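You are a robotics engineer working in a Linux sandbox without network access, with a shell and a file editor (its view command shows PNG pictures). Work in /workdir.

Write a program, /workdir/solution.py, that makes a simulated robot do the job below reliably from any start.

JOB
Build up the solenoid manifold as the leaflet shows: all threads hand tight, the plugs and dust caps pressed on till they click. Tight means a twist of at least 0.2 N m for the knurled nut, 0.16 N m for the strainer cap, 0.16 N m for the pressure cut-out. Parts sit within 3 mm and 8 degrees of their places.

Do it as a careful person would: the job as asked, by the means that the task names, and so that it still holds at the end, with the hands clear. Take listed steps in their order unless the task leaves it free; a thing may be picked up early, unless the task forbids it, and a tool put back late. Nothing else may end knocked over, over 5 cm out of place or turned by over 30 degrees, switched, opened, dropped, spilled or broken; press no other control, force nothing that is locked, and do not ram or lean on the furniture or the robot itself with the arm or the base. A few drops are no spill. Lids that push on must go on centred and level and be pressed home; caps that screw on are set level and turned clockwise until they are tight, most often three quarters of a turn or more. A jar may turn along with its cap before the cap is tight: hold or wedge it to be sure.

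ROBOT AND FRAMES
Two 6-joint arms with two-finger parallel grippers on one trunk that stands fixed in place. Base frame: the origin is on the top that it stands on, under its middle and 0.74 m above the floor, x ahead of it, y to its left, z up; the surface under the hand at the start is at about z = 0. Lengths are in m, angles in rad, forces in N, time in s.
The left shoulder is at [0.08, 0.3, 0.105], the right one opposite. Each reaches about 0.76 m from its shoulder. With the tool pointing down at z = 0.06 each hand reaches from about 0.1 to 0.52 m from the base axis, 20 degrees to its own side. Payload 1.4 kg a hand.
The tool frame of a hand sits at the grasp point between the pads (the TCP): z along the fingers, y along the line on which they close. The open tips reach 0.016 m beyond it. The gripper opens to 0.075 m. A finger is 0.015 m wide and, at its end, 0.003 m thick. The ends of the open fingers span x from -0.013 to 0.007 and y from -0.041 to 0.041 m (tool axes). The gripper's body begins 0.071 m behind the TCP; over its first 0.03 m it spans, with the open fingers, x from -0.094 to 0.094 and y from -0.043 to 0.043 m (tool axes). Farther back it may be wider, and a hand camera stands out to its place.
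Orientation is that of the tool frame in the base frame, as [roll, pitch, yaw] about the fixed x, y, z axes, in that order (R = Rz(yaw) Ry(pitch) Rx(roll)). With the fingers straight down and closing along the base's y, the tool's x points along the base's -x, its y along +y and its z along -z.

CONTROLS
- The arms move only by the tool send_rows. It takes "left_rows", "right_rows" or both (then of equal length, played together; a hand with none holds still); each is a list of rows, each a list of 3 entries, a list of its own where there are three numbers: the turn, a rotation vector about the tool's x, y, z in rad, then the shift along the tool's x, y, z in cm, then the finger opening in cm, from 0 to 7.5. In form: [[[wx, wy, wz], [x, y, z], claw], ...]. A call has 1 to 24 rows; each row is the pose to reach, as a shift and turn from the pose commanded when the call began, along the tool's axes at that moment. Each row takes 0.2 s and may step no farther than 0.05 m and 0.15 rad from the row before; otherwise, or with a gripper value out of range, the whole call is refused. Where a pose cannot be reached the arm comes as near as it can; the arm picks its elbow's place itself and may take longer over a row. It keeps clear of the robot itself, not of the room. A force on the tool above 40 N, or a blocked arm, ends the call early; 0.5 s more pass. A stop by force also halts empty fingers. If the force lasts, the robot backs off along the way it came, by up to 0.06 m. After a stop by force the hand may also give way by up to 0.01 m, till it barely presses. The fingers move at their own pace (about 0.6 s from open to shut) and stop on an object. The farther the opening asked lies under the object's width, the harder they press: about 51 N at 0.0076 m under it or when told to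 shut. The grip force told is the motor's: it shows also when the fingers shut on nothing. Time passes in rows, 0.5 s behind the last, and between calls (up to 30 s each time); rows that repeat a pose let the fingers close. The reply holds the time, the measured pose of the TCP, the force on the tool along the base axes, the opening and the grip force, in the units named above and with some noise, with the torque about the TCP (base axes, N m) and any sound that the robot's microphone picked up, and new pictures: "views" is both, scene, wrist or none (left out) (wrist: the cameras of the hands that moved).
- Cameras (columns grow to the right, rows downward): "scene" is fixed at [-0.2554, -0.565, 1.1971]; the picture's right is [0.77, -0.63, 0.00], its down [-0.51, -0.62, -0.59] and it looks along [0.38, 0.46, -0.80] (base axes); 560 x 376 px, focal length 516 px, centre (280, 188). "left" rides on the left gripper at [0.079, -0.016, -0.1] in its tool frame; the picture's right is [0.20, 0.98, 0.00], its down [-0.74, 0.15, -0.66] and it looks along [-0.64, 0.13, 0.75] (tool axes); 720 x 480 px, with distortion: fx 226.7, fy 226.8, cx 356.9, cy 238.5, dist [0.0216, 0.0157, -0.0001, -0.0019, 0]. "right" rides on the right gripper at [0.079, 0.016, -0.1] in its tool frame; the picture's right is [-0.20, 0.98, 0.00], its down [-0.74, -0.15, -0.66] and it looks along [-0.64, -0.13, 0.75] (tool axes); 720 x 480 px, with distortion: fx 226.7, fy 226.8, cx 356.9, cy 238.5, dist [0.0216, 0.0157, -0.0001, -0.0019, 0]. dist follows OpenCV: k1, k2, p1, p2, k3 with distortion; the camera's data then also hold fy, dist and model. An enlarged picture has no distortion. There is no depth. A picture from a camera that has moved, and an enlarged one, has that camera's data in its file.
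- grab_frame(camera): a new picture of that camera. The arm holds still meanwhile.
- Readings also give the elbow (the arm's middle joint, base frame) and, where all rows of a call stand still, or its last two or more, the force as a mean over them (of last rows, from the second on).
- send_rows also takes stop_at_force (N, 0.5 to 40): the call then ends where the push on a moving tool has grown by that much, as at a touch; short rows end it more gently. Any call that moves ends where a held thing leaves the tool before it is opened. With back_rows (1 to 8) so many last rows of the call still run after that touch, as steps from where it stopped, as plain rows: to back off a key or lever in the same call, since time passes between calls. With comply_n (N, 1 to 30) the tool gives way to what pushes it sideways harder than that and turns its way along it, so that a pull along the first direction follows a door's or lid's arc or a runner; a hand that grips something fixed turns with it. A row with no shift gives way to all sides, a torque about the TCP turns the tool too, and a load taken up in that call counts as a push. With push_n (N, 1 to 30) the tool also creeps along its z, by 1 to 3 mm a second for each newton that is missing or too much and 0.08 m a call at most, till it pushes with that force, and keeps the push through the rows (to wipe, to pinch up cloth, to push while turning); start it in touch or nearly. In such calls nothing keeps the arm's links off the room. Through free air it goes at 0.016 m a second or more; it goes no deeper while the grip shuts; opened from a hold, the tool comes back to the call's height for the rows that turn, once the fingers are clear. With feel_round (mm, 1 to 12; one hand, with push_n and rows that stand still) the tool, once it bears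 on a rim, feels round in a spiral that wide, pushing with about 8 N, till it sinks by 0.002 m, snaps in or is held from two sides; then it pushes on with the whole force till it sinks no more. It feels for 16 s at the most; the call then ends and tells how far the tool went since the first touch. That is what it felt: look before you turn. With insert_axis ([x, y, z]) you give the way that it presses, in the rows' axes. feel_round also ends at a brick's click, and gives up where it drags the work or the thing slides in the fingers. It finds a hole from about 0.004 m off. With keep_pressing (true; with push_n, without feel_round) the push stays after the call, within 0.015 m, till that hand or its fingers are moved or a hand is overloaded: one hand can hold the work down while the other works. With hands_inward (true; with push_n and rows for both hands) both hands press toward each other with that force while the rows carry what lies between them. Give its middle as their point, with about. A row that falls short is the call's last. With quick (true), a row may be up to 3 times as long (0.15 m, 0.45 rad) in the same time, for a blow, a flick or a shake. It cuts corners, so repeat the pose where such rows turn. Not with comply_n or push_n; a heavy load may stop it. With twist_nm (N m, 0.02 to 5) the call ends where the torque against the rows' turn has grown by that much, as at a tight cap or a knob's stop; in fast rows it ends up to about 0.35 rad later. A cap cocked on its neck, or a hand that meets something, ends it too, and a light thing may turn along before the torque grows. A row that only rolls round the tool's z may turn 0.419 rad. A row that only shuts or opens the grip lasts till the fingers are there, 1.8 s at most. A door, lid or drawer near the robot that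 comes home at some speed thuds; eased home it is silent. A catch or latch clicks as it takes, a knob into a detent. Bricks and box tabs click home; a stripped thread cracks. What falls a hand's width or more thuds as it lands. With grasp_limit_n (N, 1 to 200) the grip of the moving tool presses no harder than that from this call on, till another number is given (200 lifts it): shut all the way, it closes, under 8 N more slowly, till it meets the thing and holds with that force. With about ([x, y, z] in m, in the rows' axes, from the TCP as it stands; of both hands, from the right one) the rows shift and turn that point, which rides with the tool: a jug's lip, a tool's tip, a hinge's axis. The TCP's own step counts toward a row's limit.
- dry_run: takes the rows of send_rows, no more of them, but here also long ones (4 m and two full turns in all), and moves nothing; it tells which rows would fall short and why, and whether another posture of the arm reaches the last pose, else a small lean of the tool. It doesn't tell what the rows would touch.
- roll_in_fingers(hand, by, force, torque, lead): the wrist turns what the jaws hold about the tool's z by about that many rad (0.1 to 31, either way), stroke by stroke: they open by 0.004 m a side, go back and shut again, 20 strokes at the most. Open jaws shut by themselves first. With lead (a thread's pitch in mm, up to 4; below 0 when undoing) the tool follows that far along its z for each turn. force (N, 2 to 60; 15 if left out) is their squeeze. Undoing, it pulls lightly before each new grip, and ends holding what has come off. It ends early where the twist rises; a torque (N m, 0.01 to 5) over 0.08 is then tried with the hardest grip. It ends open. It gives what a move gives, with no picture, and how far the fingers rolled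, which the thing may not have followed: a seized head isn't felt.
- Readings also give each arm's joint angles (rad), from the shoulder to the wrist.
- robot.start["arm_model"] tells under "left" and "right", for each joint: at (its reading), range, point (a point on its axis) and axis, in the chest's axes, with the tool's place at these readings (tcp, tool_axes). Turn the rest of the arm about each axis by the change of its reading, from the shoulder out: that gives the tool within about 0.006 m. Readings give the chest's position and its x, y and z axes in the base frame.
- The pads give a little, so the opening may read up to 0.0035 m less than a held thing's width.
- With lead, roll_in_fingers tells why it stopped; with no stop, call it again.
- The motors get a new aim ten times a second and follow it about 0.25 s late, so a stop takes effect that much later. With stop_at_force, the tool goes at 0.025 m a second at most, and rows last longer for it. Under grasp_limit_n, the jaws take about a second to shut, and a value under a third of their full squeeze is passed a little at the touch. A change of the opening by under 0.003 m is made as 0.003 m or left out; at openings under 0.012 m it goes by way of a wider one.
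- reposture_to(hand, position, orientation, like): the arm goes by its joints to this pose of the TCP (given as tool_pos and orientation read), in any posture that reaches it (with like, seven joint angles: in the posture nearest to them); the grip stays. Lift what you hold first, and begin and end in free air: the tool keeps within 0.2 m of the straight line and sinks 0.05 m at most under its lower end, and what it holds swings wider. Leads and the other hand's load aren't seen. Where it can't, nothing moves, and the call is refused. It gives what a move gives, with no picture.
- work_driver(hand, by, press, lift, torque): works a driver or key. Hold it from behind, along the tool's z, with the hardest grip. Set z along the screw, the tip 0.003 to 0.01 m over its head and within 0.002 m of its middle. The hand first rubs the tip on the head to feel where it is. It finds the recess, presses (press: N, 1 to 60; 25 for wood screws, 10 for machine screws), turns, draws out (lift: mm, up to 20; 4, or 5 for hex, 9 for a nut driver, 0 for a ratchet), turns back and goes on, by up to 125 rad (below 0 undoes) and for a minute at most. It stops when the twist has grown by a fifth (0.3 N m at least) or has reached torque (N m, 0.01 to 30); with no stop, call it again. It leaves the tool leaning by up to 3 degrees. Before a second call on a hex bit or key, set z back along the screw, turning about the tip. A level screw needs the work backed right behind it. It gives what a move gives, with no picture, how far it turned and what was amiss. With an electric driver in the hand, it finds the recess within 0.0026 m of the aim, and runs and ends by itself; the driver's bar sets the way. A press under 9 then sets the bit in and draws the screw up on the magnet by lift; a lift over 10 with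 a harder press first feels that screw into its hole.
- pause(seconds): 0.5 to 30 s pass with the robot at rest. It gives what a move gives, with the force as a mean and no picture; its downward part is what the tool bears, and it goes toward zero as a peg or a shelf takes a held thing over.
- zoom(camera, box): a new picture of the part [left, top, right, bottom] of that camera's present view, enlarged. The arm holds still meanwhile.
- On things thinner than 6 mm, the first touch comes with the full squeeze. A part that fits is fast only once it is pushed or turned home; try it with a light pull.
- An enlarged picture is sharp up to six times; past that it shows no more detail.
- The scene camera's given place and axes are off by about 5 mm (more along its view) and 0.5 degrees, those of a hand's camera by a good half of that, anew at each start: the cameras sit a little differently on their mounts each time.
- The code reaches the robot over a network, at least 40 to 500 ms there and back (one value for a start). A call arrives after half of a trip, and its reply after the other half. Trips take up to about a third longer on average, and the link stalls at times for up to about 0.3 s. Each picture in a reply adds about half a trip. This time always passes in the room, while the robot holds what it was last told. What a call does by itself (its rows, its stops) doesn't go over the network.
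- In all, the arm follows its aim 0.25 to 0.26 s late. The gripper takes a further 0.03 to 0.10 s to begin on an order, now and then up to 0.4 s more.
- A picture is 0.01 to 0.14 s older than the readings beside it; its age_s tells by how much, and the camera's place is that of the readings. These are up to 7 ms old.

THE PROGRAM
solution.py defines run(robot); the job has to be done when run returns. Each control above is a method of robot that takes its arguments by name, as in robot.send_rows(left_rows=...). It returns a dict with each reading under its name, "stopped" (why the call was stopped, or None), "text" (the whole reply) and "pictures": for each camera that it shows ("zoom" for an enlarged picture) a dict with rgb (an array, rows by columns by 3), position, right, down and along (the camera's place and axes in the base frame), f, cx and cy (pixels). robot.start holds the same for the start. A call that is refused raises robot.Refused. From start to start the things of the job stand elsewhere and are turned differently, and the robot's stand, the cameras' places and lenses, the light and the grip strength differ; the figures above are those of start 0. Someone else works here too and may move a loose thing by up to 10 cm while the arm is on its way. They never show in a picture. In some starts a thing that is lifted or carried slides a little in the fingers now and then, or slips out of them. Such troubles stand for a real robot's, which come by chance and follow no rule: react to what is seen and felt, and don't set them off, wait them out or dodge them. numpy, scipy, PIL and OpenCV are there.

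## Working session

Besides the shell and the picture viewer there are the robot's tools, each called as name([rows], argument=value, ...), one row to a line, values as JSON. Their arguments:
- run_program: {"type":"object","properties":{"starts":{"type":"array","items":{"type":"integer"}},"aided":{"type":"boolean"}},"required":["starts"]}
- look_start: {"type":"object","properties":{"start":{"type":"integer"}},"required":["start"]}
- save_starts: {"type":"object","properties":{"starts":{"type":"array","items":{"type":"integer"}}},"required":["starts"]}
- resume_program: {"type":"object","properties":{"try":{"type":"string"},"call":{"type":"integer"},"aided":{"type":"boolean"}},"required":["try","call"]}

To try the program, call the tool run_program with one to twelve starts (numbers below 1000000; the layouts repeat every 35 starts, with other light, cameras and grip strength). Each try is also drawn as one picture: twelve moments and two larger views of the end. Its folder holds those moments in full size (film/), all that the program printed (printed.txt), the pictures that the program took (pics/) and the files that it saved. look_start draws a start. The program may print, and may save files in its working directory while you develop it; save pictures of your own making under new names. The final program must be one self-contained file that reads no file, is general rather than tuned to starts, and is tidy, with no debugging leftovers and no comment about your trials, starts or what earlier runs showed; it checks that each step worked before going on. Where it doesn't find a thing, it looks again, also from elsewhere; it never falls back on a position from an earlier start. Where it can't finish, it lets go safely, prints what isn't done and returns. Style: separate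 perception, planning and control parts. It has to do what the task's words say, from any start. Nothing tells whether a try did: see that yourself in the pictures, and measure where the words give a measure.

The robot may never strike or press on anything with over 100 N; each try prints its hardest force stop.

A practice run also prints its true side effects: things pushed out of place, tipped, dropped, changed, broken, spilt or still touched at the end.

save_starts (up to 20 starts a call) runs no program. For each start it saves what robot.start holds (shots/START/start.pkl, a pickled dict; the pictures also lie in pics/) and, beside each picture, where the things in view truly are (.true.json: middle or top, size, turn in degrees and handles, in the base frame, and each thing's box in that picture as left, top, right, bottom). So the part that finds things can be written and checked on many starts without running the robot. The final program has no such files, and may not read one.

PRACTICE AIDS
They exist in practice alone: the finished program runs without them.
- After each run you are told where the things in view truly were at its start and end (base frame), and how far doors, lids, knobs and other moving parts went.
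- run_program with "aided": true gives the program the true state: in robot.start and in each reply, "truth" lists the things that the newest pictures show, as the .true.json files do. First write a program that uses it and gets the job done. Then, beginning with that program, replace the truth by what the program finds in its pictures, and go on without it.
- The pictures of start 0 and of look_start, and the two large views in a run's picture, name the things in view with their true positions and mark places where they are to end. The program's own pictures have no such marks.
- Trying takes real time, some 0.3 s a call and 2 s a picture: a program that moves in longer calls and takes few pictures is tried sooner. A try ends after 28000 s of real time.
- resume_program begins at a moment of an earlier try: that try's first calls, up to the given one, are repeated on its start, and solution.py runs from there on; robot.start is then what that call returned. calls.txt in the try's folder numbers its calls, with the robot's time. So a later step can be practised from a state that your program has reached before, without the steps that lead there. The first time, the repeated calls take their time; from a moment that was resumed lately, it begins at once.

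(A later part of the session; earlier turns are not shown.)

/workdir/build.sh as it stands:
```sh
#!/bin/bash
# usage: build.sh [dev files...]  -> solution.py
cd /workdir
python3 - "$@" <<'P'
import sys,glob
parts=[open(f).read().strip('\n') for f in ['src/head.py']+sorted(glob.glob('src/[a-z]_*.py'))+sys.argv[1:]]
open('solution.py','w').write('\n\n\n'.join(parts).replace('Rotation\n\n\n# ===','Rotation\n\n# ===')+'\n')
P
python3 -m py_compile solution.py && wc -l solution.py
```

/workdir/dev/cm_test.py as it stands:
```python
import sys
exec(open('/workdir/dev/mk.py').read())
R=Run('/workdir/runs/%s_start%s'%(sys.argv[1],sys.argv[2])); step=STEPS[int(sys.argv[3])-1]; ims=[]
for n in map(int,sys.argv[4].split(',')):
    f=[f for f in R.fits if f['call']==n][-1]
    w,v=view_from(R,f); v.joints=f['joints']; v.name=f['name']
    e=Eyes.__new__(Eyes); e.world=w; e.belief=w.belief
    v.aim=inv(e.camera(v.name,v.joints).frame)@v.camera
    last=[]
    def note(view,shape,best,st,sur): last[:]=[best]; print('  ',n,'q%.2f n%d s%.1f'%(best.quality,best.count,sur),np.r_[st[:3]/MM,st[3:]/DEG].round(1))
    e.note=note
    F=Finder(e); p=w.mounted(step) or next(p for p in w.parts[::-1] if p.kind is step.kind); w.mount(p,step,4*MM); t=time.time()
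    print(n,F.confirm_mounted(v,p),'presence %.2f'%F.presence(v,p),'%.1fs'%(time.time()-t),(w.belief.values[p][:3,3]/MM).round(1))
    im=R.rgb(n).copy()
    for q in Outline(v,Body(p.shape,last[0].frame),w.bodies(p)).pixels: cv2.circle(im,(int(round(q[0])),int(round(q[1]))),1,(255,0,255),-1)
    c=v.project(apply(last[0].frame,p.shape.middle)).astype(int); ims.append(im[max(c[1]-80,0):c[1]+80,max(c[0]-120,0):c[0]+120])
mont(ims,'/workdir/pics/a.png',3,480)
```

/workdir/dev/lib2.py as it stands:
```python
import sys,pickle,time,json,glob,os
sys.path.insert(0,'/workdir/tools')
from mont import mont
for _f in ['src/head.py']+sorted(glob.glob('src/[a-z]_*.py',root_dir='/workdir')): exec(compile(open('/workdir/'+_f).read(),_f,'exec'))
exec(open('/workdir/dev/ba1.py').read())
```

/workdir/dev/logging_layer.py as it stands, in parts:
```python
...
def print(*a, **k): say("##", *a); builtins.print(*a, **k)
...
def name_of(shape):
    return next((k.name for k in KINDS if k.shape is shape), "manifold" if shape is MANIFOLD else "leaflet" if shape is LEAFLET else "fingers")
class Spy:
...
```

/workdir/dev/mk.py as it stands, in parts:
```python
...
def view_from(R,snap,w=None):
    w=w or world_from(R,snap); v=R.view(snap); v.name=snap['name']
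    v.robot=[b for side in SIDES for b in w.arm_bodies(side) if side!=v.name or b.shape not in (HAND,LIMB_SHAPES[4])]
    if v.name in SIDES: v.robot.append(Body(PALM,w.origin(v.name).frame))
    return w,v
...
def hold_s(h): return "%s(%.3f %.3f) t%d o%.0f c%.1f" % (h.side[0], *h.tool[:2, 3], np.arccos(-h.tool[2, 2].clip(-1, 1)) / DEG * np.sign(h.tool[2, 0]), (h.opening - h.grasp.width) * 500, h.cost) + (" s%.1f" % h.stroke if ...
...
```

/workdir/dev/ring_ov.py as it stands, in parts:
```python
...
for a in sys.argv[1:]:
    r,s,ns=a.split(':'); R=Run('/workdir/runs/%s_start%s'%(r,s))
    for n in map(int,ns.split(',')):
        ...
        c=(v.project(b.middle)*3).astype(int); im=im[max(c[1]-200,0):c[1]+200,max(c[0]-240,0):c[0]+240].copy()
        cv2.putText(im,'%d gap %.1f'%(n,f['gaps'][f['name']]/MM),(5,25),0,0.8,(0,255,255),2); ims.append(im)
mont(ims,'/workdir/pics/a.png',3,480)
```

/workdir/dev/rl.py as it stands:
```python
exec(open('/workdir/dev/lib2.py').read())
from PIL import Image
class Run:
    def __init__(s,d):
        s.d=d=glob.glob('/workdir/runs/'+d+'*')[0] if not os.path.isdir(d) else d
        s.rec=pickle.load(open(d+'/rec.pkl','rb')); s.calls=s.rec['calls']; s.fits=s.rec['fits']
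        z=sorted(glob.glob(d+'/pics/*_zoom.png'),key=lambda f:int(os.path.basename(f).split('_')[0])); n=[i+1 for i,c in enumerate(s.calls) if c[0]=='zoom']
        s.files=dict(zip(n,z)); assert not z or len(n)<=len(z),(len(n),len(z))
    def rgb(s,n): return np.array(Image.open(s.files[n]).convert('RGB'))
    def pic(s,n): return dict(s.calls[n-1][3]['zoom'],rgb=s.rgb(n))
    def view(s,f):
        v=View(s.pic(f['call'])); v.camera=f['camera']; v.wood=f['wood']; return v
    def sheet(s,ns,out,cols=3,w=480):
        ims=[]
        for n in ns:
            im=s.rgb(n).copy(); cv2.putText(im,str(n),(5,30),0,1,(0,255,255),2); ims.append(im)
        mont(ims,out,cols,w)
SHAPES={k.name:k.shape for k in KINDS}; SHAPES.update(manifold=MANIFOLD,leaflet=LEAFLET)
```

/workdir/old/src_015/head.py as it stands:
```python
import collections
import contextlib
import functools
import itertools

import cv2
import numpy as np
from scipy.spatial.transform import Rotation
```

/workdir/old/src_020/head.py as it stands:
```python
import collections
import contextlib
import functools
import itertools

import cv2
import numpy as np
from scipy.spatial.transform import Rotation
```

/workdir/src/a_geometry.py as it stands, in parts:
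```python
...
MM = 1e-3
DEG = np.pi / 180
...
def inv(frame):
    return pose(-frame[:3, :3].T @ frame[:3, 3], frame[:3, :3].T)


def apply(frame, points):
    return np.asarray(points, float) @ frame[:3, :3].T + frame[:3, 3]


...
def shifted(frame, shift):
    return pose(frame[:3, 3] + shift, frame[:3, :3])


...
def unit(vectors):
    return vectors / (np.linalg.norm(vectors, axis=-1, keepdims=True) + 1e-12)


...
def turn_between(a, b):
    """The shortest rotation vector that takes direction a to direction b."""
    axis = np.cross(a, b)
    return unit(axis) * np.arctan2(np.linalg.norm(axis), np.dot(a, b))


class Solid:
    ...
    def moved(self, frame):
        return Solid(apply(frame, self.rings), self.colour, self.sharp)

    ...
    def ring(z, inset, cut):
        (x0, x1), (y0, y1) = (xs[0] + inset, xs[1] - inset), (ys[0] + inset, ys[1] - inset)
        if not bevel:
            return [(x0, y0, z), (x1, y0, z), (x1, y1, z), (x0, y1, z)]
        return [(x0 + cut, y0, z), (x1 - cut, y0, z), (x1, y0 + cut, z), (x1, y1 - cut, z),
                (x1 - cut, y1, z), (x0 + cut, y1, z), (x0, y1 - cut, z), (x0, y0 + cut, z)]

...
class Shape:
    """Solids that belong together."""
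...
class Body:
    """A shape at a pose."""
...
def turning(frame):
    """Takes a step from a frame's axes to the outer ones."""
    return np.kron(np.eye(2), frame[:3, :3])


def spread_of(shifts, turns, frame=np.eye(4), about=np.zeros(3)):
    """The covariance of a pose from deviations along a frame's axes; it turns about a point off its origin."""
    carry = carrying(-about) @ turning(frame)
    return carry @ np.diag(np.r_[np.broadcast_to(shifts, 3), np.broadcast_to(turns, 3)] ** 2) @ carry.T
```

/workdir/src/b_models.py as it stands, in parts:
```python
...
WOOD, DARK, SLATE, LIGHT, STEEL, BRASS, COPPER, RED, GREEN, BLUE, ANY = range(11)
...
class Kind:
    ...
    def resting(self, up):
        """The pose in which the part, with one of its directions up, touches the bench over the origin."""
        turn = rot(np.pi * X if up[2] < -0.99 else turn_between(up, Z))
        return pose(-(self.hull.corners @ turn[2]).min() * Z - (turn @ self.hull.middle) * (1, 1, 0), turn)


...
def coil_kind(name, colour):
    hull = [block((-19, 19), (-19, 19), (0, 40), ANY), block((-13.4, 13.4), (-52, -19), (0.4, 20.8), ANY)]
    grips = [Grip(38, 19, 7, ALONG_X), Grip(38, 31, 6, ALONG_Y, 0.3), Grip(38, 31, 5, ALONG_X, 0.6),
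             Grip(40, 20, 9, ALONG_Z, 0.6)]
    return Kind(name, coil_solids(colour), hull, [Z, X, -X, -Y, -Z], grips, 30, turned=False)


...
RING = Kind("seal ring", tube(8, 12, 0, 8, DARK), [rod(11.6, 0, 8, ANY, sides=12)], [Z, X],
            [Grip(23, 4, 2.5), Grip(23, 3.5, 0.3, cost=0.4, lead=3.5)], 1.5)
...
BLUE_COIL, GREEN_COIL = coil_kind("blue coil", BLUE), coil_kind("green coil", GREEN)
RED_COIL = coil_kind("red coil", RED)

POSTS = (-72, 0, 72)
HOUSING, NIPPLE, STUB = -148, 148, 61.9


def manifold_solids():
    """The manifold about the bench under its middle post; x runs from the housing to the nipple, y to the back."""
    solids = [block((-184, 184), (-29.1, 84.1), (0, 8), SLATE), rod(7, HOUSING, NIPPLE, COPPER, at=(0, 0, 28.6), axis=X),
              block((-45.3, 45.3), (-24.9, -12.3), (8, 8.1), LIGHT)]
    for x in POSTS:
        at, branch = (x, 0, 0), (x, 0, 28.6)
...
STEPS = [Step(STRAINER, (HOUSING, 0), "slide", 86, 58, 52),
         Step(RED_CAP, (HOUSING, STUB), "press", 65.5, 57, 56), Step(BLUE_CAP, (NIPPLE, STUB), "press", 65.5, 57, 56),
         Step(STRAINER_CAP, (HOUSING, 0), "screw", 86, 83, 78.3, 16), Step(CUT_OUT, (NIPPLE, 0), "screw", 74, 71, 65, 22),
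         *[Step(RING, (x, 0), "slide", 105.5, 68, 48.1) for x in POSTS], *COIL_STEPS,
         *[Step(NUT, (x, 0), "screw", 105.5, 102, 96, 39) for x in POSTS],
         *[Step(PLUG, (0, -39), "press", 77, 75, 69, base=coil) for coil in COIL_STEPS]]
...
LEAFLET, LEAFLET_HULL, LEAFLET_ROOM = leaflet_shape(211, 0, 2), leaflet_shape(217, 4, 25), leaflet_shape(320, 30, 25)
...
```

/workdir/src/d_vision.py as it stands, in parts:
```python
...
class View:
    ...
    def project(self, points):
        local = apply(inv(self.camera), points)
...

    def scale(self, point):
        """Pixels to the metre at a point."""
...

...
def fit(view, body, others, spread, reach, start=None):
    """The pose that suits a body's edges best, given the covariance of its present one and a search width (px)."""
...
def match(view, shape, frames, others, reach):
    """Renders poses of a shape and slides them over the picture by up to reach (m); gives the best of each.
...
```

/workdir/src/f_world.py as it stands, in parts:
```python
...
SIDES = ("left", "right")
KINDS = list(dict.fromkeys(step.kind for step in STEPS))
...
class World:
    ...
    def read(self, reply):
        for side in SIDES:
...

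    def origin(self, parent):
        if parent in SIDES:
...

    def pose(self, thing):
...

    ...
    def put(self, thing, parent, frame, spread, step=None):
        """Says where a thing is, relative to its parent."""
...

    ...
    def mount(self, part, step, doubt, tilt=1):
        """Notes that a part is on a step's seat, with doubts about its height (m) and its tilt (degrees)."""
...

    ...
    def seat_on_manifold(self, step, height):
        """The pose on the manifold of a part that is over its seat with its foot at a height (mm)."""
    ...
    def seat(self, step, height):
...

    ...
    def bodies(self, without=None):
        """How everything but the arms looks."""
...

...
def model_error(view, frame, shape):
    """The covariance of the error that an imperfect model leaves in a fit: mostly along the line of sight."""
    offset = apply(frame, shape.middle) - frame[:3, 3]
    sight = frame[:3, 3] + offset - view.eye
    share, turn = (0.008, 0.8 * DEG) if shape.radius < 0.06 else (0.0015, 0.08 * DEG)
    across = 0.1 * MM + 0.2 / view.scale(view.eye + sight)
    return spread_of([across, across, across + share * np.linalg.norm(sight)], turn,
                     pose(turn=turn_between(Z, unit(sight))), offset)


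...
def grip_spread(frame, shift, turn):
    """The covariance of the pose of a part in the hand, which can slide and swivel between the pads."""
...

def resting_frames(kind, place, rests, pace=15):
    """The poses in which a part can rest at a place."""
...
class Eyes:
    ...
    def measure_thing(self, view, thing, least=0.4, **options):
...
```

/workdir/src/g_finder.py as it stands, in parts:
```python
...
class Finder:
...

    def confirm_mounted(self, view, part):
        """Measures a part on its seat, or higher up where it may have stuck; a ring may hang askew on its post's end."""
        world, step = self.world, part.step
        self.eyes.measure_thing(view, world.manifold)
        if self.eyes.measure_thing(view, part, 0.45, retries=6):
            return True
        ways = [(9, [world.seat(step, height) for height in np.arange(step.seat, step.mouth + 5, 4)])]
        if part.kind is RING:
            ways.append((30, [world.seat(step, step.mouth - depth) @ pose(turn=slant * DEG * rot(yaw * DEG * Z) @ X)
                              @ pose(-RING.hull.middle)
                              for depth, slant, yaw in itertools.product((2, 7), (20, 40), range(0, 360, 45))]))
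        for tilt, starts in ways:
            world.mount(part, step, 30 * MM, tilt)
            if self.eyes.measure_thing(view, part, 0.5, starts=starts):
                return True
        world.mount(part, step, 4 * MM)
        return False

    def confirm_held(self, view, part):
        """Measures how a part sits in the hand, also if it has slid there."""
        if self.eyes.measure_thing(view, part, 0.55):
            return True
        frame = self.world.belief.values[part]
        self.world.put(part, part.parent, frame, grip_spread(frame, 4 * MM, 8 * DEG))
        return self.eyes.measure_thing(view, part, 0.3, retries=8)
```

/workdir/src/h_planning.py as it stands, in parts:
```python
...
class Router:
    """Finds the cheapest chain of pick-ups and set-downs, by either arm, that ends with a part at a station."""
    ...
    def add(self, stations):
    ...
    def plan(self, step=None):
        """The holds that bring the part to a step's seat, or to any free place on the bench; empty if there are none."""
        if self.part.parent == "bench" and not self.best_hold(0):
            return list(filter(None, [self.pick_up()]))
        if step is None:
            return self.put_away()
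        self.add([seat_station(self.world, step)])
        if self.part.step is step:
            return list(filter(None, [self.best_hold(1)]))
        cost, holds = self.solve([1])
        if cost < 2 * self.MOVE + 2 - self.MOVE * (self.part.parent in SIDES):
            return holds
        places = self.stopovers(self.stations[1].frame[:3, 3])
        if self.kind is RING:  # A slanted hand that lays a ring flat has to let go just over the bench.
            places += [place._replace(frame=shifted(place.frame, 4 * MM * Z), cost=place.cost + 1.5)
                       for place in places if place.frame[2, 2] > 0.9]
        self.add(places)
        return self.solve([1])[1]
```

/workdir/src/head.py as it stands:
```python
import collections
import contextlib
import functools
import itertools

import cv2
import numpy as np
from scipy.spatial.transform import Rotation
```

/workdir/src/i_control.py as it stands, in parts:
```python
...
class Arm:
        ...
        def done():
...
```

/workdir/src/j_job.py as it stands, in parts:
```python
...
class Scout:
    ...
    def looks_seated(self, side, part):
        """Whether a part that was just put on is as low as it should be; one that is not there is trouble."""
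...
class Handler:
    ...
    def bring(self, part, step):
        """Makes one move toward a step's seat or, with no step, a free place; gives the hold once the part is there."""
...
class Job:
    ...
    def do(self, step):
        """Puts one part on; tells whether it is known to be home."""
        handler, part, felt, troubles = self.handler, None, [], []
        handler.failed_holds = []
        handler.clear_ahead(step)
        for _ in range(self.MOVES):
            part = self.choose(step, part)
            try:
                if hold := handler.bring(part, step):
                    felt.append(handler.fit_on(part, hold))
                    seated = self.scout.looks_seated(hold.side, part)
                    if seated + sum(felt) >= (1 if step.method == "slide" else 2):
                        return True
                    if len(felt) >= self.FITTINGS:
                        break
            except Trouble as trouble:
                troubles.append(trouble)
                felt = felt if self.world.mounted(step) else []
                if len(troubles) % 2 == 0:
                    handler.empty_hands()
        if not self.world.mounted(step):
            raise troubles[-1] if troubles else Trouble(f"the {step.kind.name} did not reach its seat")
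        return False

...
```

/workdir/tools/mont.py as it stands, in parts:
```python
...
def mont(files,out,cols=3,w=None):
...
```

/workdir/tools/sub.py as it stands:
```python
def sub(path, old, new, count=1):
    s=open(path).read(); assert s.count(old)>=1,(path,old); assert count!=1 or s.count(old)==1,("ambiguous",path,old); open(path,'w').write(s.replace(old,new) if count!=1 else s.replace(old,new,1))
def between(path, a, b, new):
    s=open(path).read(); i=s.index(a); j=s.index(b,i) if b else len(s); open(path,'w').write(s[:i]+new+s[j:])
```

View /workdir/pics/a.png

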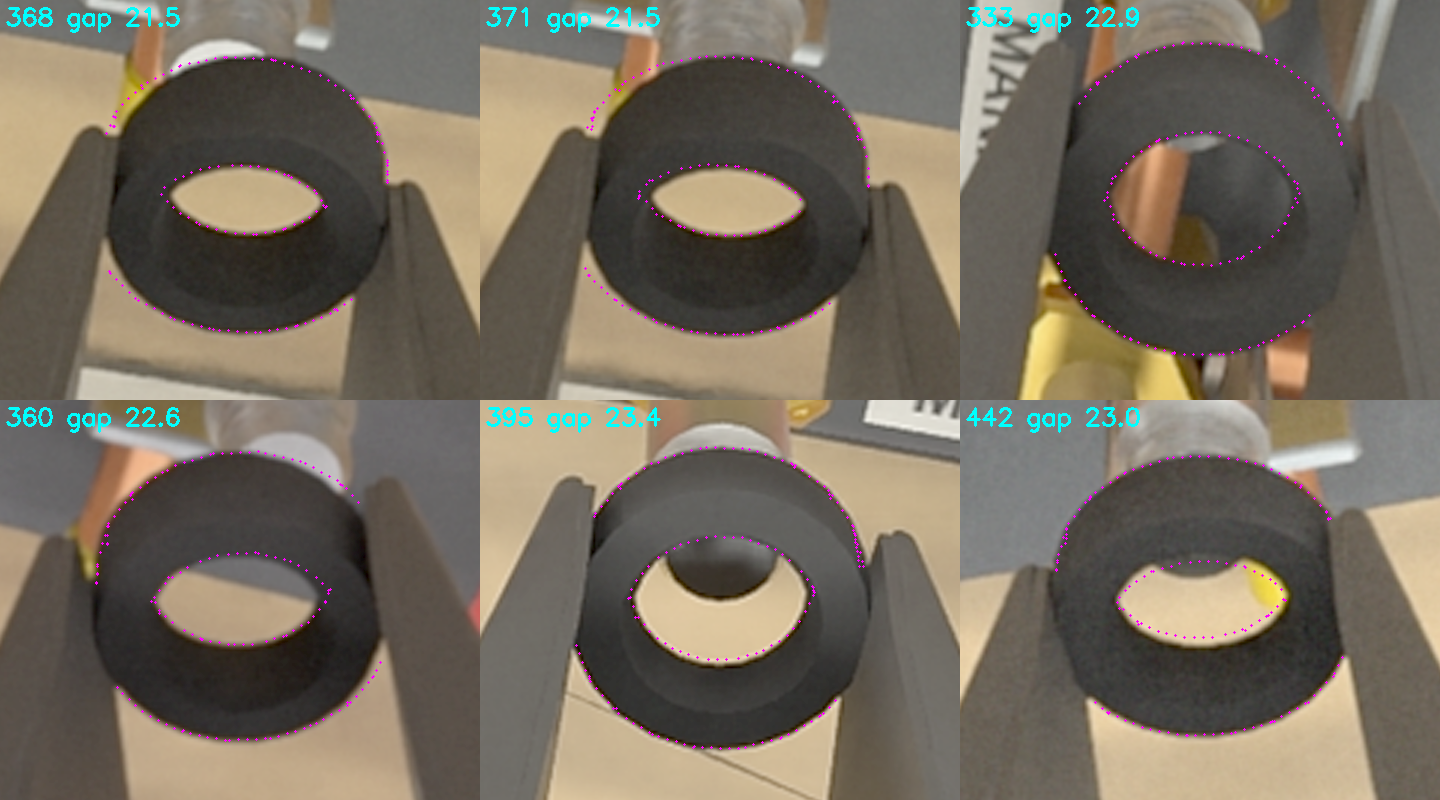

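```bash
cd /workdir && sed -n 55,175p src/a_geometry.py; sed -n 150,242p src/b_models.py | grep -n "finger_shape" -B2 -A10
```

```text
    return vectors / (np.linalg.norm(vectors, axis=-1, keepdims=True) + 1e-12)


def heading(vector):
    return np.arctan2(vector[1], vector[0])


def turn_between(a, b):
    """The shortest rotation vector that takes direction a to direction b."""
    axis = np.cross(a, b)
    return unit(axis) * np.arctan2(np.linalg.norm(axis), np.dot(a, b))


class Solid:
    """A convex body lofted through rings of corners, with one colour class."""

    def __init__(self, rings, colour, sharp=True):
        rings = np.asarray(rings, float)
        count, sides = rings.shape[:2]
        self.colour, self.sharp, self.rings = colour, sharp, rings
        self.corners = rings.reshape(-1, 3)
        self.middle = (self.corners.min(0) + self.corners.max(0)) / 2
        self.half = np.ptp(self.corners, axis=0) / 2
        self.radius = np.linalg.norm(self.corners - self.middle, axis=1).max()
        ahead = np.roll(rings, -1, axis=1)
        walls = np.cross(ahead[1:] - rings[:-1], rings[1:] - ahead[:-1]).reshape(-1, 3)
        caps = [np.cross(ring, np.roll(ring, -1, axis=0)).sum(0) for ring in (rings[0], rings[-1])]
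        spots = np.r_[(rings[:-1] + rings[1:] + ahead[:-1] + ahead[1:]).reshape(-1, 3) / 4, rings[[0, -1]].mean(1)]
        normals = unit(np.r_[walls, caps])
        self.normals = normals * np.sign(((spots - self.corners.mean(0)) * normals).sum(1))[:, None]
        self.offsets = (self.normals * spots).sum(1)
        index = np.arange(count * sides).reshape(count, sides)
        foot, top = np.full((1, sides), len(walls)), np.full((1, sides), len(walls) + 1)
        self.edges = np.r_[np.c_[index.ravel(), np.roll(index, -1, 1).ravel()],
                           np.c_[index[:-1].ravel(), index[1:].ravel()]]
        self.faces = np.r_[np.c_[np.r_[foot, index[:-1]].ravel(), np.r_[index[:-1], top].ravel()],
                           np.c_[index[:-1].ravel(), np.roll(index[:-1], 1, 1).ravel()]]
        self.creases = (self.normals[self.faces[:, 0]] * self.normals[self.faces[:, 1]]).sum(1) < np.cos(28 * DEG)

    def moved(self, frame):
        return Solid(apply(frame, self.rings), self.colour, self.sharp)

    def outline(self, eye):
        """The edges that can show from a viewpoint: creases with a face toward it, and the silhouette."""
        facing = (self.normals @ eye > self.offsets)[self.faces]
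        return np.flatnonzero((facing[:, 0] != facing[:, 1]) | (self.creases & facing.any(1)))

    def hit(self, eye, rays):
        """Which unit rays from the eye meet the body, how far off, and on which face."""
        toward = self.middle - eye
        along = rays @ toward
        near = np.flatnonzero((along > 0) & (toward @ toward - along ** 2 < self.radius ** 2))
        rate = rays[near] @ self.normals.T
        reach = (self.offsets - 1e-5 - self.normals @ eye) / np.where(np.abs(rate) < 1e-9, 1e-9, rate)
        entries = np.where(rate < 0, reach, -np.inf)
        entry = entries.max(1, initial=-np.inf)
        met = (entry > 0) & (entry < np.where(rate > 0, reach, np.inf).min(1, initial=np.inf))
        return near[met], entry[met], entries[met].argmax(1)

    def distance(self, points):
        """A close lower bound of the points' distance from the body; below zero inside it."""
        return (points @ self.normals.T - self.offsets).max(1)


def placed(rings, at, axis):
    """Rings given in millimetres about the z axis, turned onto another axis and put at a place."""
    return (np.asarray(rings, float) @ rot(turn_between(Z, axis)).T + at) * MM


def lathe(profile, colour, at=(0, 0, 0), axis=Z, sides=32, phase=0.0, sharp=True):
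    """A turned or, with few sides, a faceted body from (radius, height) pairs in millimetres."""
    angles = phase + 2 * np.pi * np.arange(sides) / sides
    grow = 1 / np.cos(np.pi / sides) if sides <= 8 else 2 / (1 + np.cos(np.pi / sides))
    return Solid(placed([np.c_[r * grow * np.cos(angles), r * grow * np.sin(angles), np.full(sides, z)]
                         for r, z in profile], at, axis), colour, sharp)


def rod(radius, low, high, colour, **place):
    return lathe([(radius, low), (radius, high)], colour, **place)


def block(xs, ys, zs, colour, bevel=0.0, at=(0, 0, 0), sharp=True):
    """A box between limits in millimetres, with its edges bevelled if asked."""
    def ring(z, inset, cut):
        (x0, x1), (y0, y1) = (xs[0] + inset, xs[1] - inset), (ys[0] + inset, ys[1] - inset)
        if not bevel:
            return [(x0, y0, z), (x1, y0, z), (x1, y1, z), (x0, y1, z)]
        return [(x0 + cut, y0, z), (x1 - cut, y0, z), (x1, y0 + cut, z), (x1, y1 - cut, z),
                (x1 - cut, y1, z), (x0 + cut, y1, z), (x0, y1 - cut, z), (x0, y0 + cut, z)]

    levels = [(zs[0], 0, 0), (zs[1], 0, 0)]
    if bevel:
        levels = [(zs[0], bevel, 0.01), (zs[0] + bevel, 0, bevel), (zs[1] - bevel, 0, bevel), (zs[1], bevel, 0.01)]
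    return Solid(placed([ring(*level) for level in levels], at, Z), colour, sharp)


def tube(inner, outer, low, high, colour, sides=20):
    """A hollow cylinder as a list of convex staves."""
    staves = []
    for k in range(sides):
        a, b = (np.array([np.cos(t), np.sin(t)]) * 2 / (1 + np.cos(np.pi / sides))
                for t in 2 * np.pi * np.array([k - 0.01, k + 1.01]) / sides)
        staves.append(Solid(np.array([[(*p, z) for p in (inner * a, outer * a, outer * b, inner * b)]
                                      for z in (low, high)]) * MM, colour))
    return staves


class Shape:
    """Solids that belong together."""

    def __init__(self, solids):
        self.solids = solids
        self.corners = np.concatenate([solid.corners for solid in solids])
        self.middle = (self.corners.min(0) + self.corners.max(0)) / 2
        self.half = np.ptp(self.corners, axis=0) / 2
        self.radius = np.linalg.norm(self.corners - self.middle, axis=1).max()


def box_distance(thing, points):
    """The points' distance from the bounding box of a solid or a shape."""
    beyond = np.abs(points - thing.middle) - thing.half
64-
65-@functools.lru_cache(64)
66:def finger_shape(gap):
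67-    """Both fingers at an opening in millimetres."""
68-    solids = []
69-    for side in (-1, 1):
70-        rings = np.array([[(x, side * (gap / 2 + y), z) for x, y in
71-                           ((FINGER_FRONT, inner), (FINGER_FRONT, outer), (back, outer), (back, inner))]
72-                          for z, back, inner, outer in FINGER]) * MM
73-        solids += [Solid(rings[k:k + 2], DARK) for k in range(len(rings) - 1)]
74-    return Shape(solids)
75-
76-
```

```bash
cd /workdir && cat > dev/ring_sq.py <<'P'
import sys
exec(open('/workdir/dev/mk.py').read())
@functools.lru_cache(999)
def sq(sx,sy): return Shape([s.moved(np.diag([sx,sy,1,1.])) for s in RING.shape.solids])
rows=[]
for d in ('037_start40','037_start72','037_start43','033_start17','033_start10','033_start19'):
    R=Run('/workdir/runs/'+d); done=set()
    for f in R.fits:
        if f['shape']=='seal ring' and f['frame'][2,3]>0.107 and f['quality']>0.45 and f['call'] not in done and any(t[1]==f['name'] for t in f['things']):
            done.add(f['call'])
            T=R.calls[f['call']-1][2]['truth']; T=T['things'] if isinstance(T,dict) else T
            T=[t for t in T if 'ring' in t['name'] and t['centre'][2]>0.108]
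            if not T: continue
            w,v=view_from(R,f); gap=f['gaps'][f['name']]/MM; tool=w.origin(f['name']).frame; ih=inv(tool)@f['frame']
            spread=turning(tool)@grip_spread(ih,4*MM,8*DEG)@turning(tool).T+spread_of(0.5*MM,0.5*DEG)
            others=[o for o in w.bodies() if o.shape is not RING.shape]; row=[gap]; e=round(1-gap/24.4,3)
            for kx,ky in ((0,0),(0,1),(0.25,1),(0.5,1),(0,0.75),(0,1.25)):
                r=fit(v,Body(sq(1+kx*e,1-ky*e),f['frame']),others,spread,6); r=fit(v,Body(sq(1+kx*e,1-ky*e),r.frame),others,spread,6)
                row+=[r.quality,(apply(r.frame,4*MM*Z)[2]-T[0]['centre'][2])/MM]
            rows.append(row)
rows=np.array(rows); np.set_printoptions(precision=2,suppress=True,linewidth=200)
for lo,hi in ((20,22),(22,22.8),(22.8,23.4),(23.4,25)):
    m=(rows[:,0]>lo)&(rows[:,0]<=hi); print(lo,hi,m.sum(),'q',rows[m,1::2].mean(0),'dz',rows[m,2::2].mean(0),'sd',rows[m,2::2].std(0))
P
time python3 dev/ring_sq.py
```

```text
20 22 28 q [0.68 0.62 0.56 0.52 0.72 0.5 ] dz [-6.17 -1.8  -3.37 -4.22 -2.82 -1.67] sd [1.01 1.49 1.63 1.79 1.25 1.54]
22 22.8 22 q [0.78 0.73 0.71 0.7  0.77 0.68] dz [-6.12 -2.84 -3.68 -4.43 -3.55 -2.09] sd [0.81 0.95 1.03 1.22 0.93 1.1 ]
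22.8 23.4 10 q [0.73 0.63 0.61 0.59 0.67 0.59] dz [-2.34 -0.19 -0.77 -1.36 -0.89 -0.52] sd [1.19 1.71 1.74 1.95 1.12 1.74]
23.4 25 13 q [0.69 0.68 0.67 0.67 0.69 0.67] dz [-1.09 -0.91 -1.06 -1.26 -0.9  -0.95] sd [0.79 0.7  0.74 1.   0.75 0.83]
real	0m37.486s
user	0m37.405s
sys	0m0.200s
```

```bash
cd /workdir && sed -i 's/((0,0),(0,1),(0.25,1),(0.5,1),(0,0.75),(0,1.25))/((0,0.3),(0,0.5),(0.25,0.5),(-0.25,0.5),(-0.5,0.5),(-0.25,0.75),(-0.5,0.75),(-0.5,1))/' dev/ring_sq.py && python3 dev/ring_sq.py
```

```text
20 22 28 q [0.76 0.76 0.75 0.75 0.71 0.73 0.72 0.69] dz [-5.14 -4.05 -5.65 -2.44 -1.16 -1.13  0.43  1.67] sd [1.2  1.27 1.23 1.65 2.11 1.48 1.99 1.83]
22 22.8 22 q [0.8  0.8  0.8  0.79 0.78 0.78 0.79 0.78] dz [-5.   -4.27 -5.23 -3.36 -2.43 -2.47 -1.5  -0.74] sd [0.83 0.8  0.77 0.96 1.08 0.95 1.14 1.2 ]
22.8 23.4 10 q [0.72 0.72 0.7  0.71 0.72 0.7  0.68 0.67] dz [-1.92 -1.34 -2.04 -0.88 -0.17 -0.24  0.23  0.72] sd [1.17 1.22 1.19 1.3  1.6  1.26 1.42 1.24]
23.4 25 13 q [0.69 0.69 0.69 0.69 0.69 0.68 0.68 0.68] dz [-0.97 -1.   -1.1  -0.84 -0.75 -0.79 -0.63 -0.57] sd [0.8  0.7  0.79 0.69 0.79 0.72 0.79 0.86]
```

```bash
cd /workdir && cat > dev/ring_sq2.py <<'P'
import sys
exec(open('/workdir/dev/mk.py').read())
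ims=[]
for a in sys.argv[1:]:
    r,s,ns=a.split(':'); R=Run('/workdir/runs/%s_start%s'%(r,s))
    for n in map(int,ns.split(',')):
        f=[f for f in R.fits if f['call']==n and f['shape']=='seal ring'][-1]
        T=R.calls[f['call']-1][2]['truth']; T=T['things'] if isinstance(T,dict) else T
        T=[t for t in T if 'ring' in t['name'] and t['centre'][2]>0.1][0]; print(n,{k:v for k,v in T.items() if k!='name'})
        w,v=view_from(R,f); c=apply(f['frame'],4*MM*Z); d=unit(c-v.eye); b=Body(RING.shape,shifted(f['frame'],d/d[2]*(T['centre'][2]-c[2]))); im=cv2.resize(R.rgb(n),None,fx=3,fy=3,interpolation=cv2.INTER_CUBIC); im=np.uint8(255*(im/255.)**0.6)
        A=np.linspace(0,2*np.pi,60)
        for rr,z in ((8,0),(8,8),(12,0),(12,8)):
            for q in v.project(apply(b.frame,np.c_[rr*np.cos(A),rr*np.sin(A),z+0*A]*MM)): cv2.circle(im,(int(round(q[0]*3+1)),int(round(q[1]*3+1))),1,(255,0,255) if z else (0,255,0),-1)
        c=(v.project(b.middle)*3).astype(int); im=im[max(c[1]-200,0):c[1]+200,max(c[0]-240,0):c[0]+240].copy()
        cv2.putText(im,'%d gap %.1f'%(n,f['gaps'][f['name']]/MM),(5,25),0,0.8,(0,255,255),2); ims.append(im)
mont(ims,'/workdir/pics/a.png',3,480)
P
python3 dev/ring_sq2.py 037:40:368,333 033:17:360
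```

```text
368 {'centre': [0.336, 0.266, 0.125], 'size': [0.023, 0.023, 0.008], 'yaw': 55.0, 'tilt': 4, 'foot_top_z': [0.12, 0.13]}
333 {'centre': [0.351, 0.335, 0.127], 'size': [0.023, 0.023, 0.008], 'yaw': 38.0, 'tilt': 3, 'foot_top_z': [0.123, 0.132]}
360 {'centre': [0.324, -0.042, 0.126], 'size': [0.023, 0.023, 0.008], 'yaw': 9.0, 'tilt': 4, 'foot_top_z': [0.121, 0.131]}
```

View /workdir/pics/a.png

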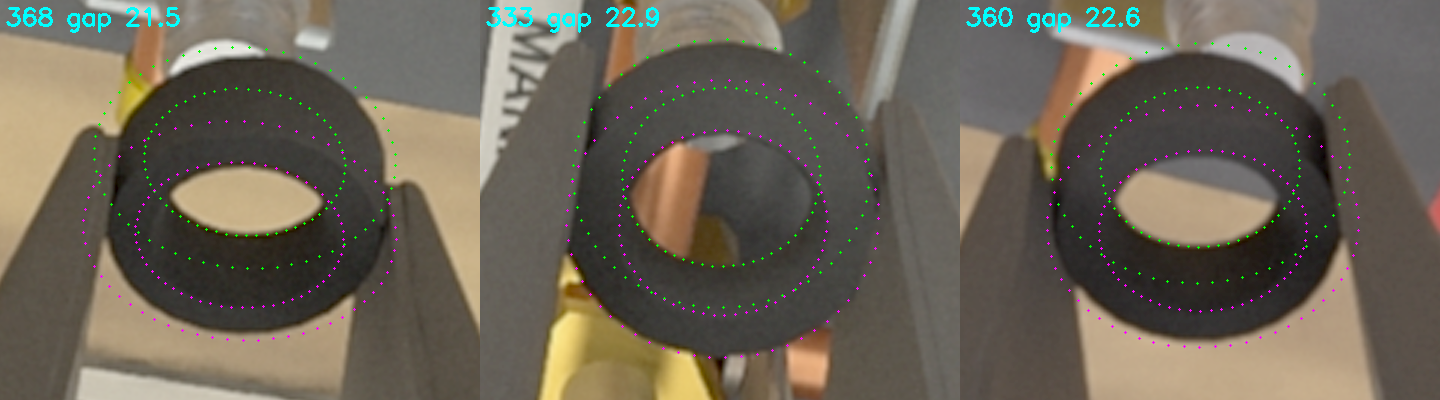

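```bash
cd /workdir && cat > dev/ring_z2.py <<'P'
import sys
exec(open('/workdir/dev/rl.py').read())
rows=[]
for r in sys.argv[1:]:
  for d in sorted(glob.glob('/workdir/runs/%s_*'%r)):
    R=Run(d); held=False
    for f in R.fits:
        now=any(t[1] in SIDES and t[0]=='seal ring' for t in f['things'])
        if not now: held=False
        if now and not held and f['shape']=='seal ring':
            held=True
            T=R.calls[f['call']-1][2]['truth']; T=T['things'] if isinstance(T,dict) else T
            fr=next(t[2] for t in f['things'] if t[1] in SIDES); c=apply(fr,4*MM*Z)
            T=[t for t in T if 'ring' in t['name'] and np.linalg.norm(t['centre']-c)<0.03]
            if T and c[2]>0.1: rows.append([f['gaps'][f['name']]/MM,(c[2]-T[0]['centre'][2])/MM,(apply(f['frame'],4*MM*Z)[2]-T[0]['centre'][2])/MM,f['quality']])
rows=np.array(rows); np.set_printoptions(precision=2,suppress=True,linewidth=200)
for lo,hi in ((20,22),(22,22.8),(22.8,23.2),(23.2,23.6),(23.6,25)):
    m=(rows[:,0]>lo)&(rows[:,0]<=hi); print(lo,hi,m.sum(),'prior, fit, q',rows[m,1:].mean(0),'sd',rows[m,1:].std(0))
P
python3 dev/ring_z2.py 027 033 037
```

```text
20 22 46 prior, fit, q [ 0.43 -1.24  0.53] sd [3.7  3.88 0.1 ]
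22 22.8 39 prior, fit, q [-0.18 -2.14  0.68] sd [0.67 0.76 0.12]
22.8 23.2 11 prior, fit, q [ 0.16 -2.06  0.71] sd [0.7  1.06 0.09]
23.2 23.6 6 prior, fit, q [-0.08 -1.92  0.75] sd [0.5  0.61 0.03]
23.6 25 3 prior, fit, q [ 0.12 -1.46  0.74] sd [0.34 0.67 0.02]
```

```bash
cd /workdir && cat > dev/held_z.py <<'P'
import sys
exec(open('/workdir/dev/rl.py').read())
KB={k.name:k for k in KINDS}
rows=collections.defaultdict(list)
for r in sys.argv[1:]:
  for d in sorted(glob.glob('/workdir/runs/%s_*'%r)):
    R=Run(d); seq=[]; name=None
    for f in R.fits:
        h=[t for t in f['things'] if t[1] in SIDES]
        if not h:
            if len(seq)>1: rows[name].append([seq[0][0],seq[-1][0],seq[-1][1],np.mean([s[2] for s in seq])])
            seq=[]; continue
        name=h[0][0]
        if f['shape']==name:
            T=R.calls[f['call']-1][2]['truth']; T=T['things'] if isinstance(T,dict) else T
            m=KB[name].hull.middle; c=apply(h[0][2],m)
            T=sorted([t for t in T if 'centre' in t and np.linalg.norm((t['centre']-c)*(1,1,2))<0.03],key=lambda t:np.linalg.norm((t['centre']-c)*(1,1,2)))
            st=next(s for s in STEPS if s.kind.name==name)
            if T and h[0][2][2,3]>(st.mouth+2)*MM: seq.append([(c[2]-T[0]['centre'][2])/MM,(apply(f['frame'],m)[2]-T[0]['centre'][2])/MM,f['quality']])
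np.set_printoptions(precision=2,suppress=True,linewidth=200)
for k,v in rows.items():
    v=np.array(v); print('%-18s'%k,len(v),'first prior, last prior, last fit, q',np.median(v,0),'sd',1.48*np.median(np.abs(v-np.median(v,0)),0))
P
python3 dev/held_z.py 027 033
```

```text
mesh strainer      24 first prior, last prior, last fit, q [-0.11 -0.11 -0.51  0.75] sd [0.58 0.82 0.57 0.08]
red dust cap       24 first prior, last prior, last fit, q [-0.05 -0.11 -0.3   0.81] sd [0.57 0.46 0.41 0.04]
strainer cap       24 first prior, last prior, last fit, q [0.48 0.16 0.11 0.8 ] sd [0.75 0.71 0.57 0.03]
pressure cut-out   24 first prior, last prior, last fit, q [0.21 0.22 0.53 0.78] sd [0.43 0.64 0.31 0.02]
seal ring          80 first prior, last prior, last fit, q [-0.16 -1.17 -2.61  0.65] sd [0.58 0.96 1.06 0.12]
blue coil          22 first prior, last prior, last fit, q [-0.93 -0.71 -0.54  0.67] sd [0.45 0.47 0.36 0.06]
green coil         22 first prior, last prior, last fit, q [-0.35 -0.48 -0.2   0.69] sd [0.48 0.59 0.59 0.05]
red coil           24 first prior, last prior, last fit, q [-0.64 -0.49 -0.21  0.64] sd [0.45 0.32 0.32 0.03]
knurled nut        75 first prior, last prior, last fit, q [ 0.6   0.25 -0.04  0.66] sd [1.   1.35 1.22 0.15]
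coil plug          72 first prior, last prior, last fit, q [-0.02 -0.    0.78  0.52] sd [0.72 0.7  0.51 0.05]
blue dust cap      10 first prior, last prior, last fit, q [-0.5  -0.26 -0.64  0.85] sd [0.73 0.25 0.33 0.03]
```

```bash
cd /workdir && python3 - <<'P'
import sys; sys.path.insert(0,'tools')
from sub import *
sub('src/a_geometry.py','''    """Solids that belong together."""

    def __init__(self, solids):
        self.solids = solids
''','''    """Solids that belong together; the size of a soft shape is known only roughly."""

    def __init__(self, solids, soft=False):
        self.solids, self.soft = solids, soft
''')
sub('src/f_world.py','''    across = 0.1 * MM + 0.2 / view.scale(view.eye + sight)
    return spread_of([across, across, across + share * np.linalg.norm(sight)], turn,''','''    across = 0.1 * MM + 0.2 / view.scale(view.eye + sight)
    return spread_of([across, across, across + (0.04 if shape.soft else share) * np.linalg.norm(sight)], turn,''')
sub('src/b_models.py','''RED_COIL = coil_kind("red coil", RED)

''','''RED_COIL = coil_kind("red coil", RED)


@functools.lru_cache(64)
def squeezed_ring(gap):
    """A seal ring between fingers at an opening in millimetres."""
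    scales = 1 - np.clip(1 - gap / 24.4, 0, 0.15) * np.array([0.5, 0.75, 0, 0])
    return Shape([solid.moved(np.diag(scales)) for solid in RING.shape.solids], soft=True)


''')
between('src/g_finder.py','    def confirm_mounted(',None,'''    def confirm_mounted(self, view, part):
        """Measures a part on its seat, or higher up where it may have stuck."""
        world, step = self.world, part.step
        self.eyes.measure_thing(view, world.manifold)
        if self.eyes.measure_thing(view, part, 0.45, retries=6):
            return True
        world.mount(part, step, 30 * MM, 9)
        starts = [world.seat(step, height) for height in np.arange(step.seat, step.mouth + 5, 4)]
        if self.eyes.measure_thing(view, part, 0.5, starts=starts) or (part.kind is RING and self.hooked(view, part)):
            return True
        world.mount(part, step, 4 * MM)
        return False

    def hooked(self, view, ring):
        """Measures a ring that hangs askew on the end of its post."""
        world, step = self.world, ring.step
        frames = resting_frames(RING, world.seat(step, step.mouth - 13)[:3, 3], [RING.resting(X + Z)], 30)
        found = match(view, RING.shape, frames, world.bodies(ring), 0.012)
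        world.put(ring, "manifold", world.seat_on_manifold(step, step.mouth - 6),
                  spread_of(np.array([4, 4, 2]) * MM, np.array([30, 30, 0.3]) * DEG, about=RING.hull.middle), step)
        starts = [pose(each.frame[:3, 3], turn_between(Z, each.frame[:3, 2])) @ pose(turn=world.frame(ring)[:3, :3])
                  for each in found]
        return found[0].gain > 60 and self.eyes.measure_thing(view, ring, 0.45, starts=starts)

    def confirm_held(self, view, part):
        """Measures how a part sits in the hand, also if it has slid there."""
        world = self.world
        shape = squeezed_ring(round(world.gaps[part.parent] / MM, 1)) if part.kind is RING else part.shape
        measure = functools.partial(self.eyes.measure, view, shape, lambda: world.pose(part), world.bodies(part))
        if measure(0.55):
            return True
        frame = world.belief.values[part]
        world.put(part, part.parent, frame, grip_spread(frame, 4 * MM, 8 * DEG))
        return measure(0.3, retries=8)
''')
sub('dev/logging_layer.py','''"leaflet" if shape is LEAFLET else "fingers")''','''"leaflet" if shape is LEAFLET else "seal ring" if shape.soft else "fingers")''')
P
sed -i 's/^    F=Finder(e);/    _m=match\n    def match(*a,_m=_m):\n        r=_m(*a); print("   gain",round(r[0].gain),round(r[0].quality,2)); return r\n    F=Finder(e);/; s/^    im=R.rgb(n).copy()/    match=_m; im=R.rgb(n).copy()/' dev/cm_test.py; python3 dev/cm_test.py 037 40 7 389,391,393; grep -n "looks_seated\|search" runs/037_start40/log.txt | tail -12
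```

```text
   389 q0.60 n1433 s0.1 [ 0.2  0.2 -0.3 -0.   0.   0.1]
   389 q0.10 n161 s1.0 [ 0.1  0.3  3.6 -0.1 -0.1  0. ]
   389 q0.33 n209 s3.1 [-0.2 -0.5 48.  -2.9 -3.3  0.1]
   gain 215 0.78
   389 q0.64 n235 s5.4 [ -4.4   1.    2.5   4.6 -37.7   0.1]
389 True presence 0.61 2.9s [ -0.5  -3.7 101.1]
   391 q0.64 n1373 s0.1 [ 0.2  0.2 -0.3 -0.1  0.1 -0.1]
   391 q0.16 n171 s7.5 [-1.1  0.5  8.7 -0.   0.1  0.2]
   391 q0.21 n159 s3.8 [ 1.2 -0.1 32.3 -1.5  1.7 -0. ]
   gain 262 0.9
   391 q0.69 n180 s4.0 [ -1.2   0.3   0.5  -3.1 -48.4   0.3]
391 True presence 0.73 2.6s [-0.5 -1.  99.7]
   393 q0.67 n1329 s0.1 [ 0.1  0.2 -0.1 -0.   0.1 -0. ]
   393 q0.17 n174 s8.7 [-0.8  0.7 10.   0.1  0.   0.1]
   393 q0.18 n171 s3.3 [-0.2  0.2 52.4 -0.7  0.4 -0. ]
   gain 228 0.87
   393 q0.61 n199 s3.5 [ -1.    0.7   0.1  -1.5 -46.3   0.2]
393 True presence 0.67 2.7s [-0.7 -0.9 99.4]
947:!! TROUBLE the seal ring did not stay on its seat < looks_seated < do < _subset < run < <module> < _run_code < _run_module_as_main
948:== search {} ['seal ring']
1043:== searched; missing []
1052:== search {} ['seal ring']
1148:== searched; missing []
1157:== search {} ['seal ring']
1279:== searched; missing ['seal ring']
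1544:== looks_seated seal ring [345.7 252.8  52.1] 993s
1551:== search {'thorough': True} ['seal ring']
1964:!! TROUBLE there is no free way < travel < look_with < look_at < sweeps < search < choose < do < _subset < run < <module> < _run_code < _run_mod
1965:!! TROUBLE there is no free way < travel < look_with < look_at < sweeps < search < choose < do < _subset < run < <module> < _run_code < _run_mod
1970:== searched; missing ['seal ring']
```

View /workdir/pics/a.png

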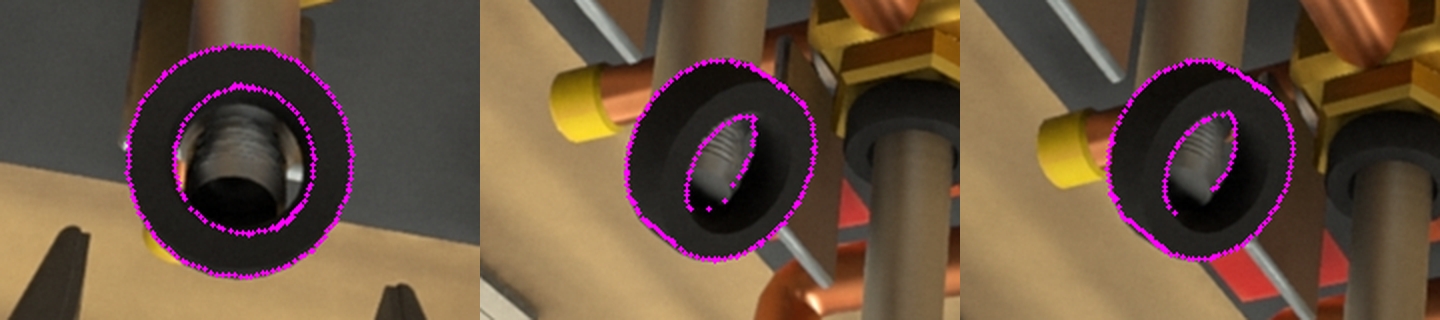

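```bash
cd /workdir && python3 - <<'P'
import sys; sys.path.insert(0,'tools')
from sub import *
sub('src/h_planning.py','''        if self.part.step is step:
''','''        if self.part.step is step and self.here.frame[2, 2] > np.cos(20 * DEG):
''')
sub('src/j_job.py','''            try:
                if hold := handler.bring(part, step):
''','''            try:
                if step.method == "slide" and part.step is step and self.scout.looks_seated(None, part):
                    return True
                if hold := handler.bring(part, step):
''')
P
python3 dev/cm_test.py 037 40 8 389,391,393,371 | grep -v " n1[0-9][0-9][0-9] " ; python3 dev/cm_test.py 037 40 6 389,391 | tail -3
cat >> dev/cm_test.py <<'P'
if len(sys.argv)>5:
    t=time.time(); print([hold_s(h) for h in Router(w,p).plan(step)],time.time()-t)
P
python3 dev/cm_test.py 037 40 7 391 plan | tail -1
```

```text
   389 q0.09 n170 s3.2 [-0.  -0.3  6.8  0.   0.  -0. ]
   389 q0.14 n157 s1.6 [-0.4 -0.2 30.6  0.8 -0.4 -0.1]
   gain -11 0.45
389 False presence -0.76 2.1s [72.   0.  48.1]
   391 q0.18 n62 s2.0 [ 0.3 -0.1  5.1  0.1  0.  -0. ]
   391 q0.20 n121 s0.4 [ 0.3 -0.1 11.8 -0.1  0.3  0.1]
   gain -37 0.82
391 False presence -0.28 1.8s [72.   0.  48.1]
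   393 q0.00 n0 s0.0 [0. 0. 0. 0. 0. 0.]
   393 q0.31 n85 s1.0 [ 0.1 -0.2 26.4  1.1 -0.7 -0.2]
   gain -23 0.83
393 False presence 0.00 1.1s [72.   0.  48.1]
   371 q0.09 n157 s3.4 [-0.  -0.4  7.1  0.1 -0.1 -0. ]
   371 q0.14 n169 s2.5 [-0.4 -0.4 39.2  0.7  0.2 -0.1]
   gain -57 0.55
371 False presence -0.73 1.7s [72.   0.  48.1]
   391 q0.64 n1377 s0.1 [ 0.2  0.2 -0.3 -0.1  0.1 -0.1]
   391 q0.83 n126 s0.3 [-0.1 -0.7  0.2 -0.2 -0.2 -0.1]
391 True presence 0.69 0.5s [-71.9   0.2  47.9]
['l(0.332 0.255) t-48 o9 c2.6', 'l(0.346 0.253) t0 o4 c2.0'] 0.22829699516296387
```

```bash
cd /workdir && ./build.sh dev/logging_layer.py && df -h /workdir | tail -1
```

```text
2701 solution.py
/dev/vda        252G  9.0G   73G  11% /
```

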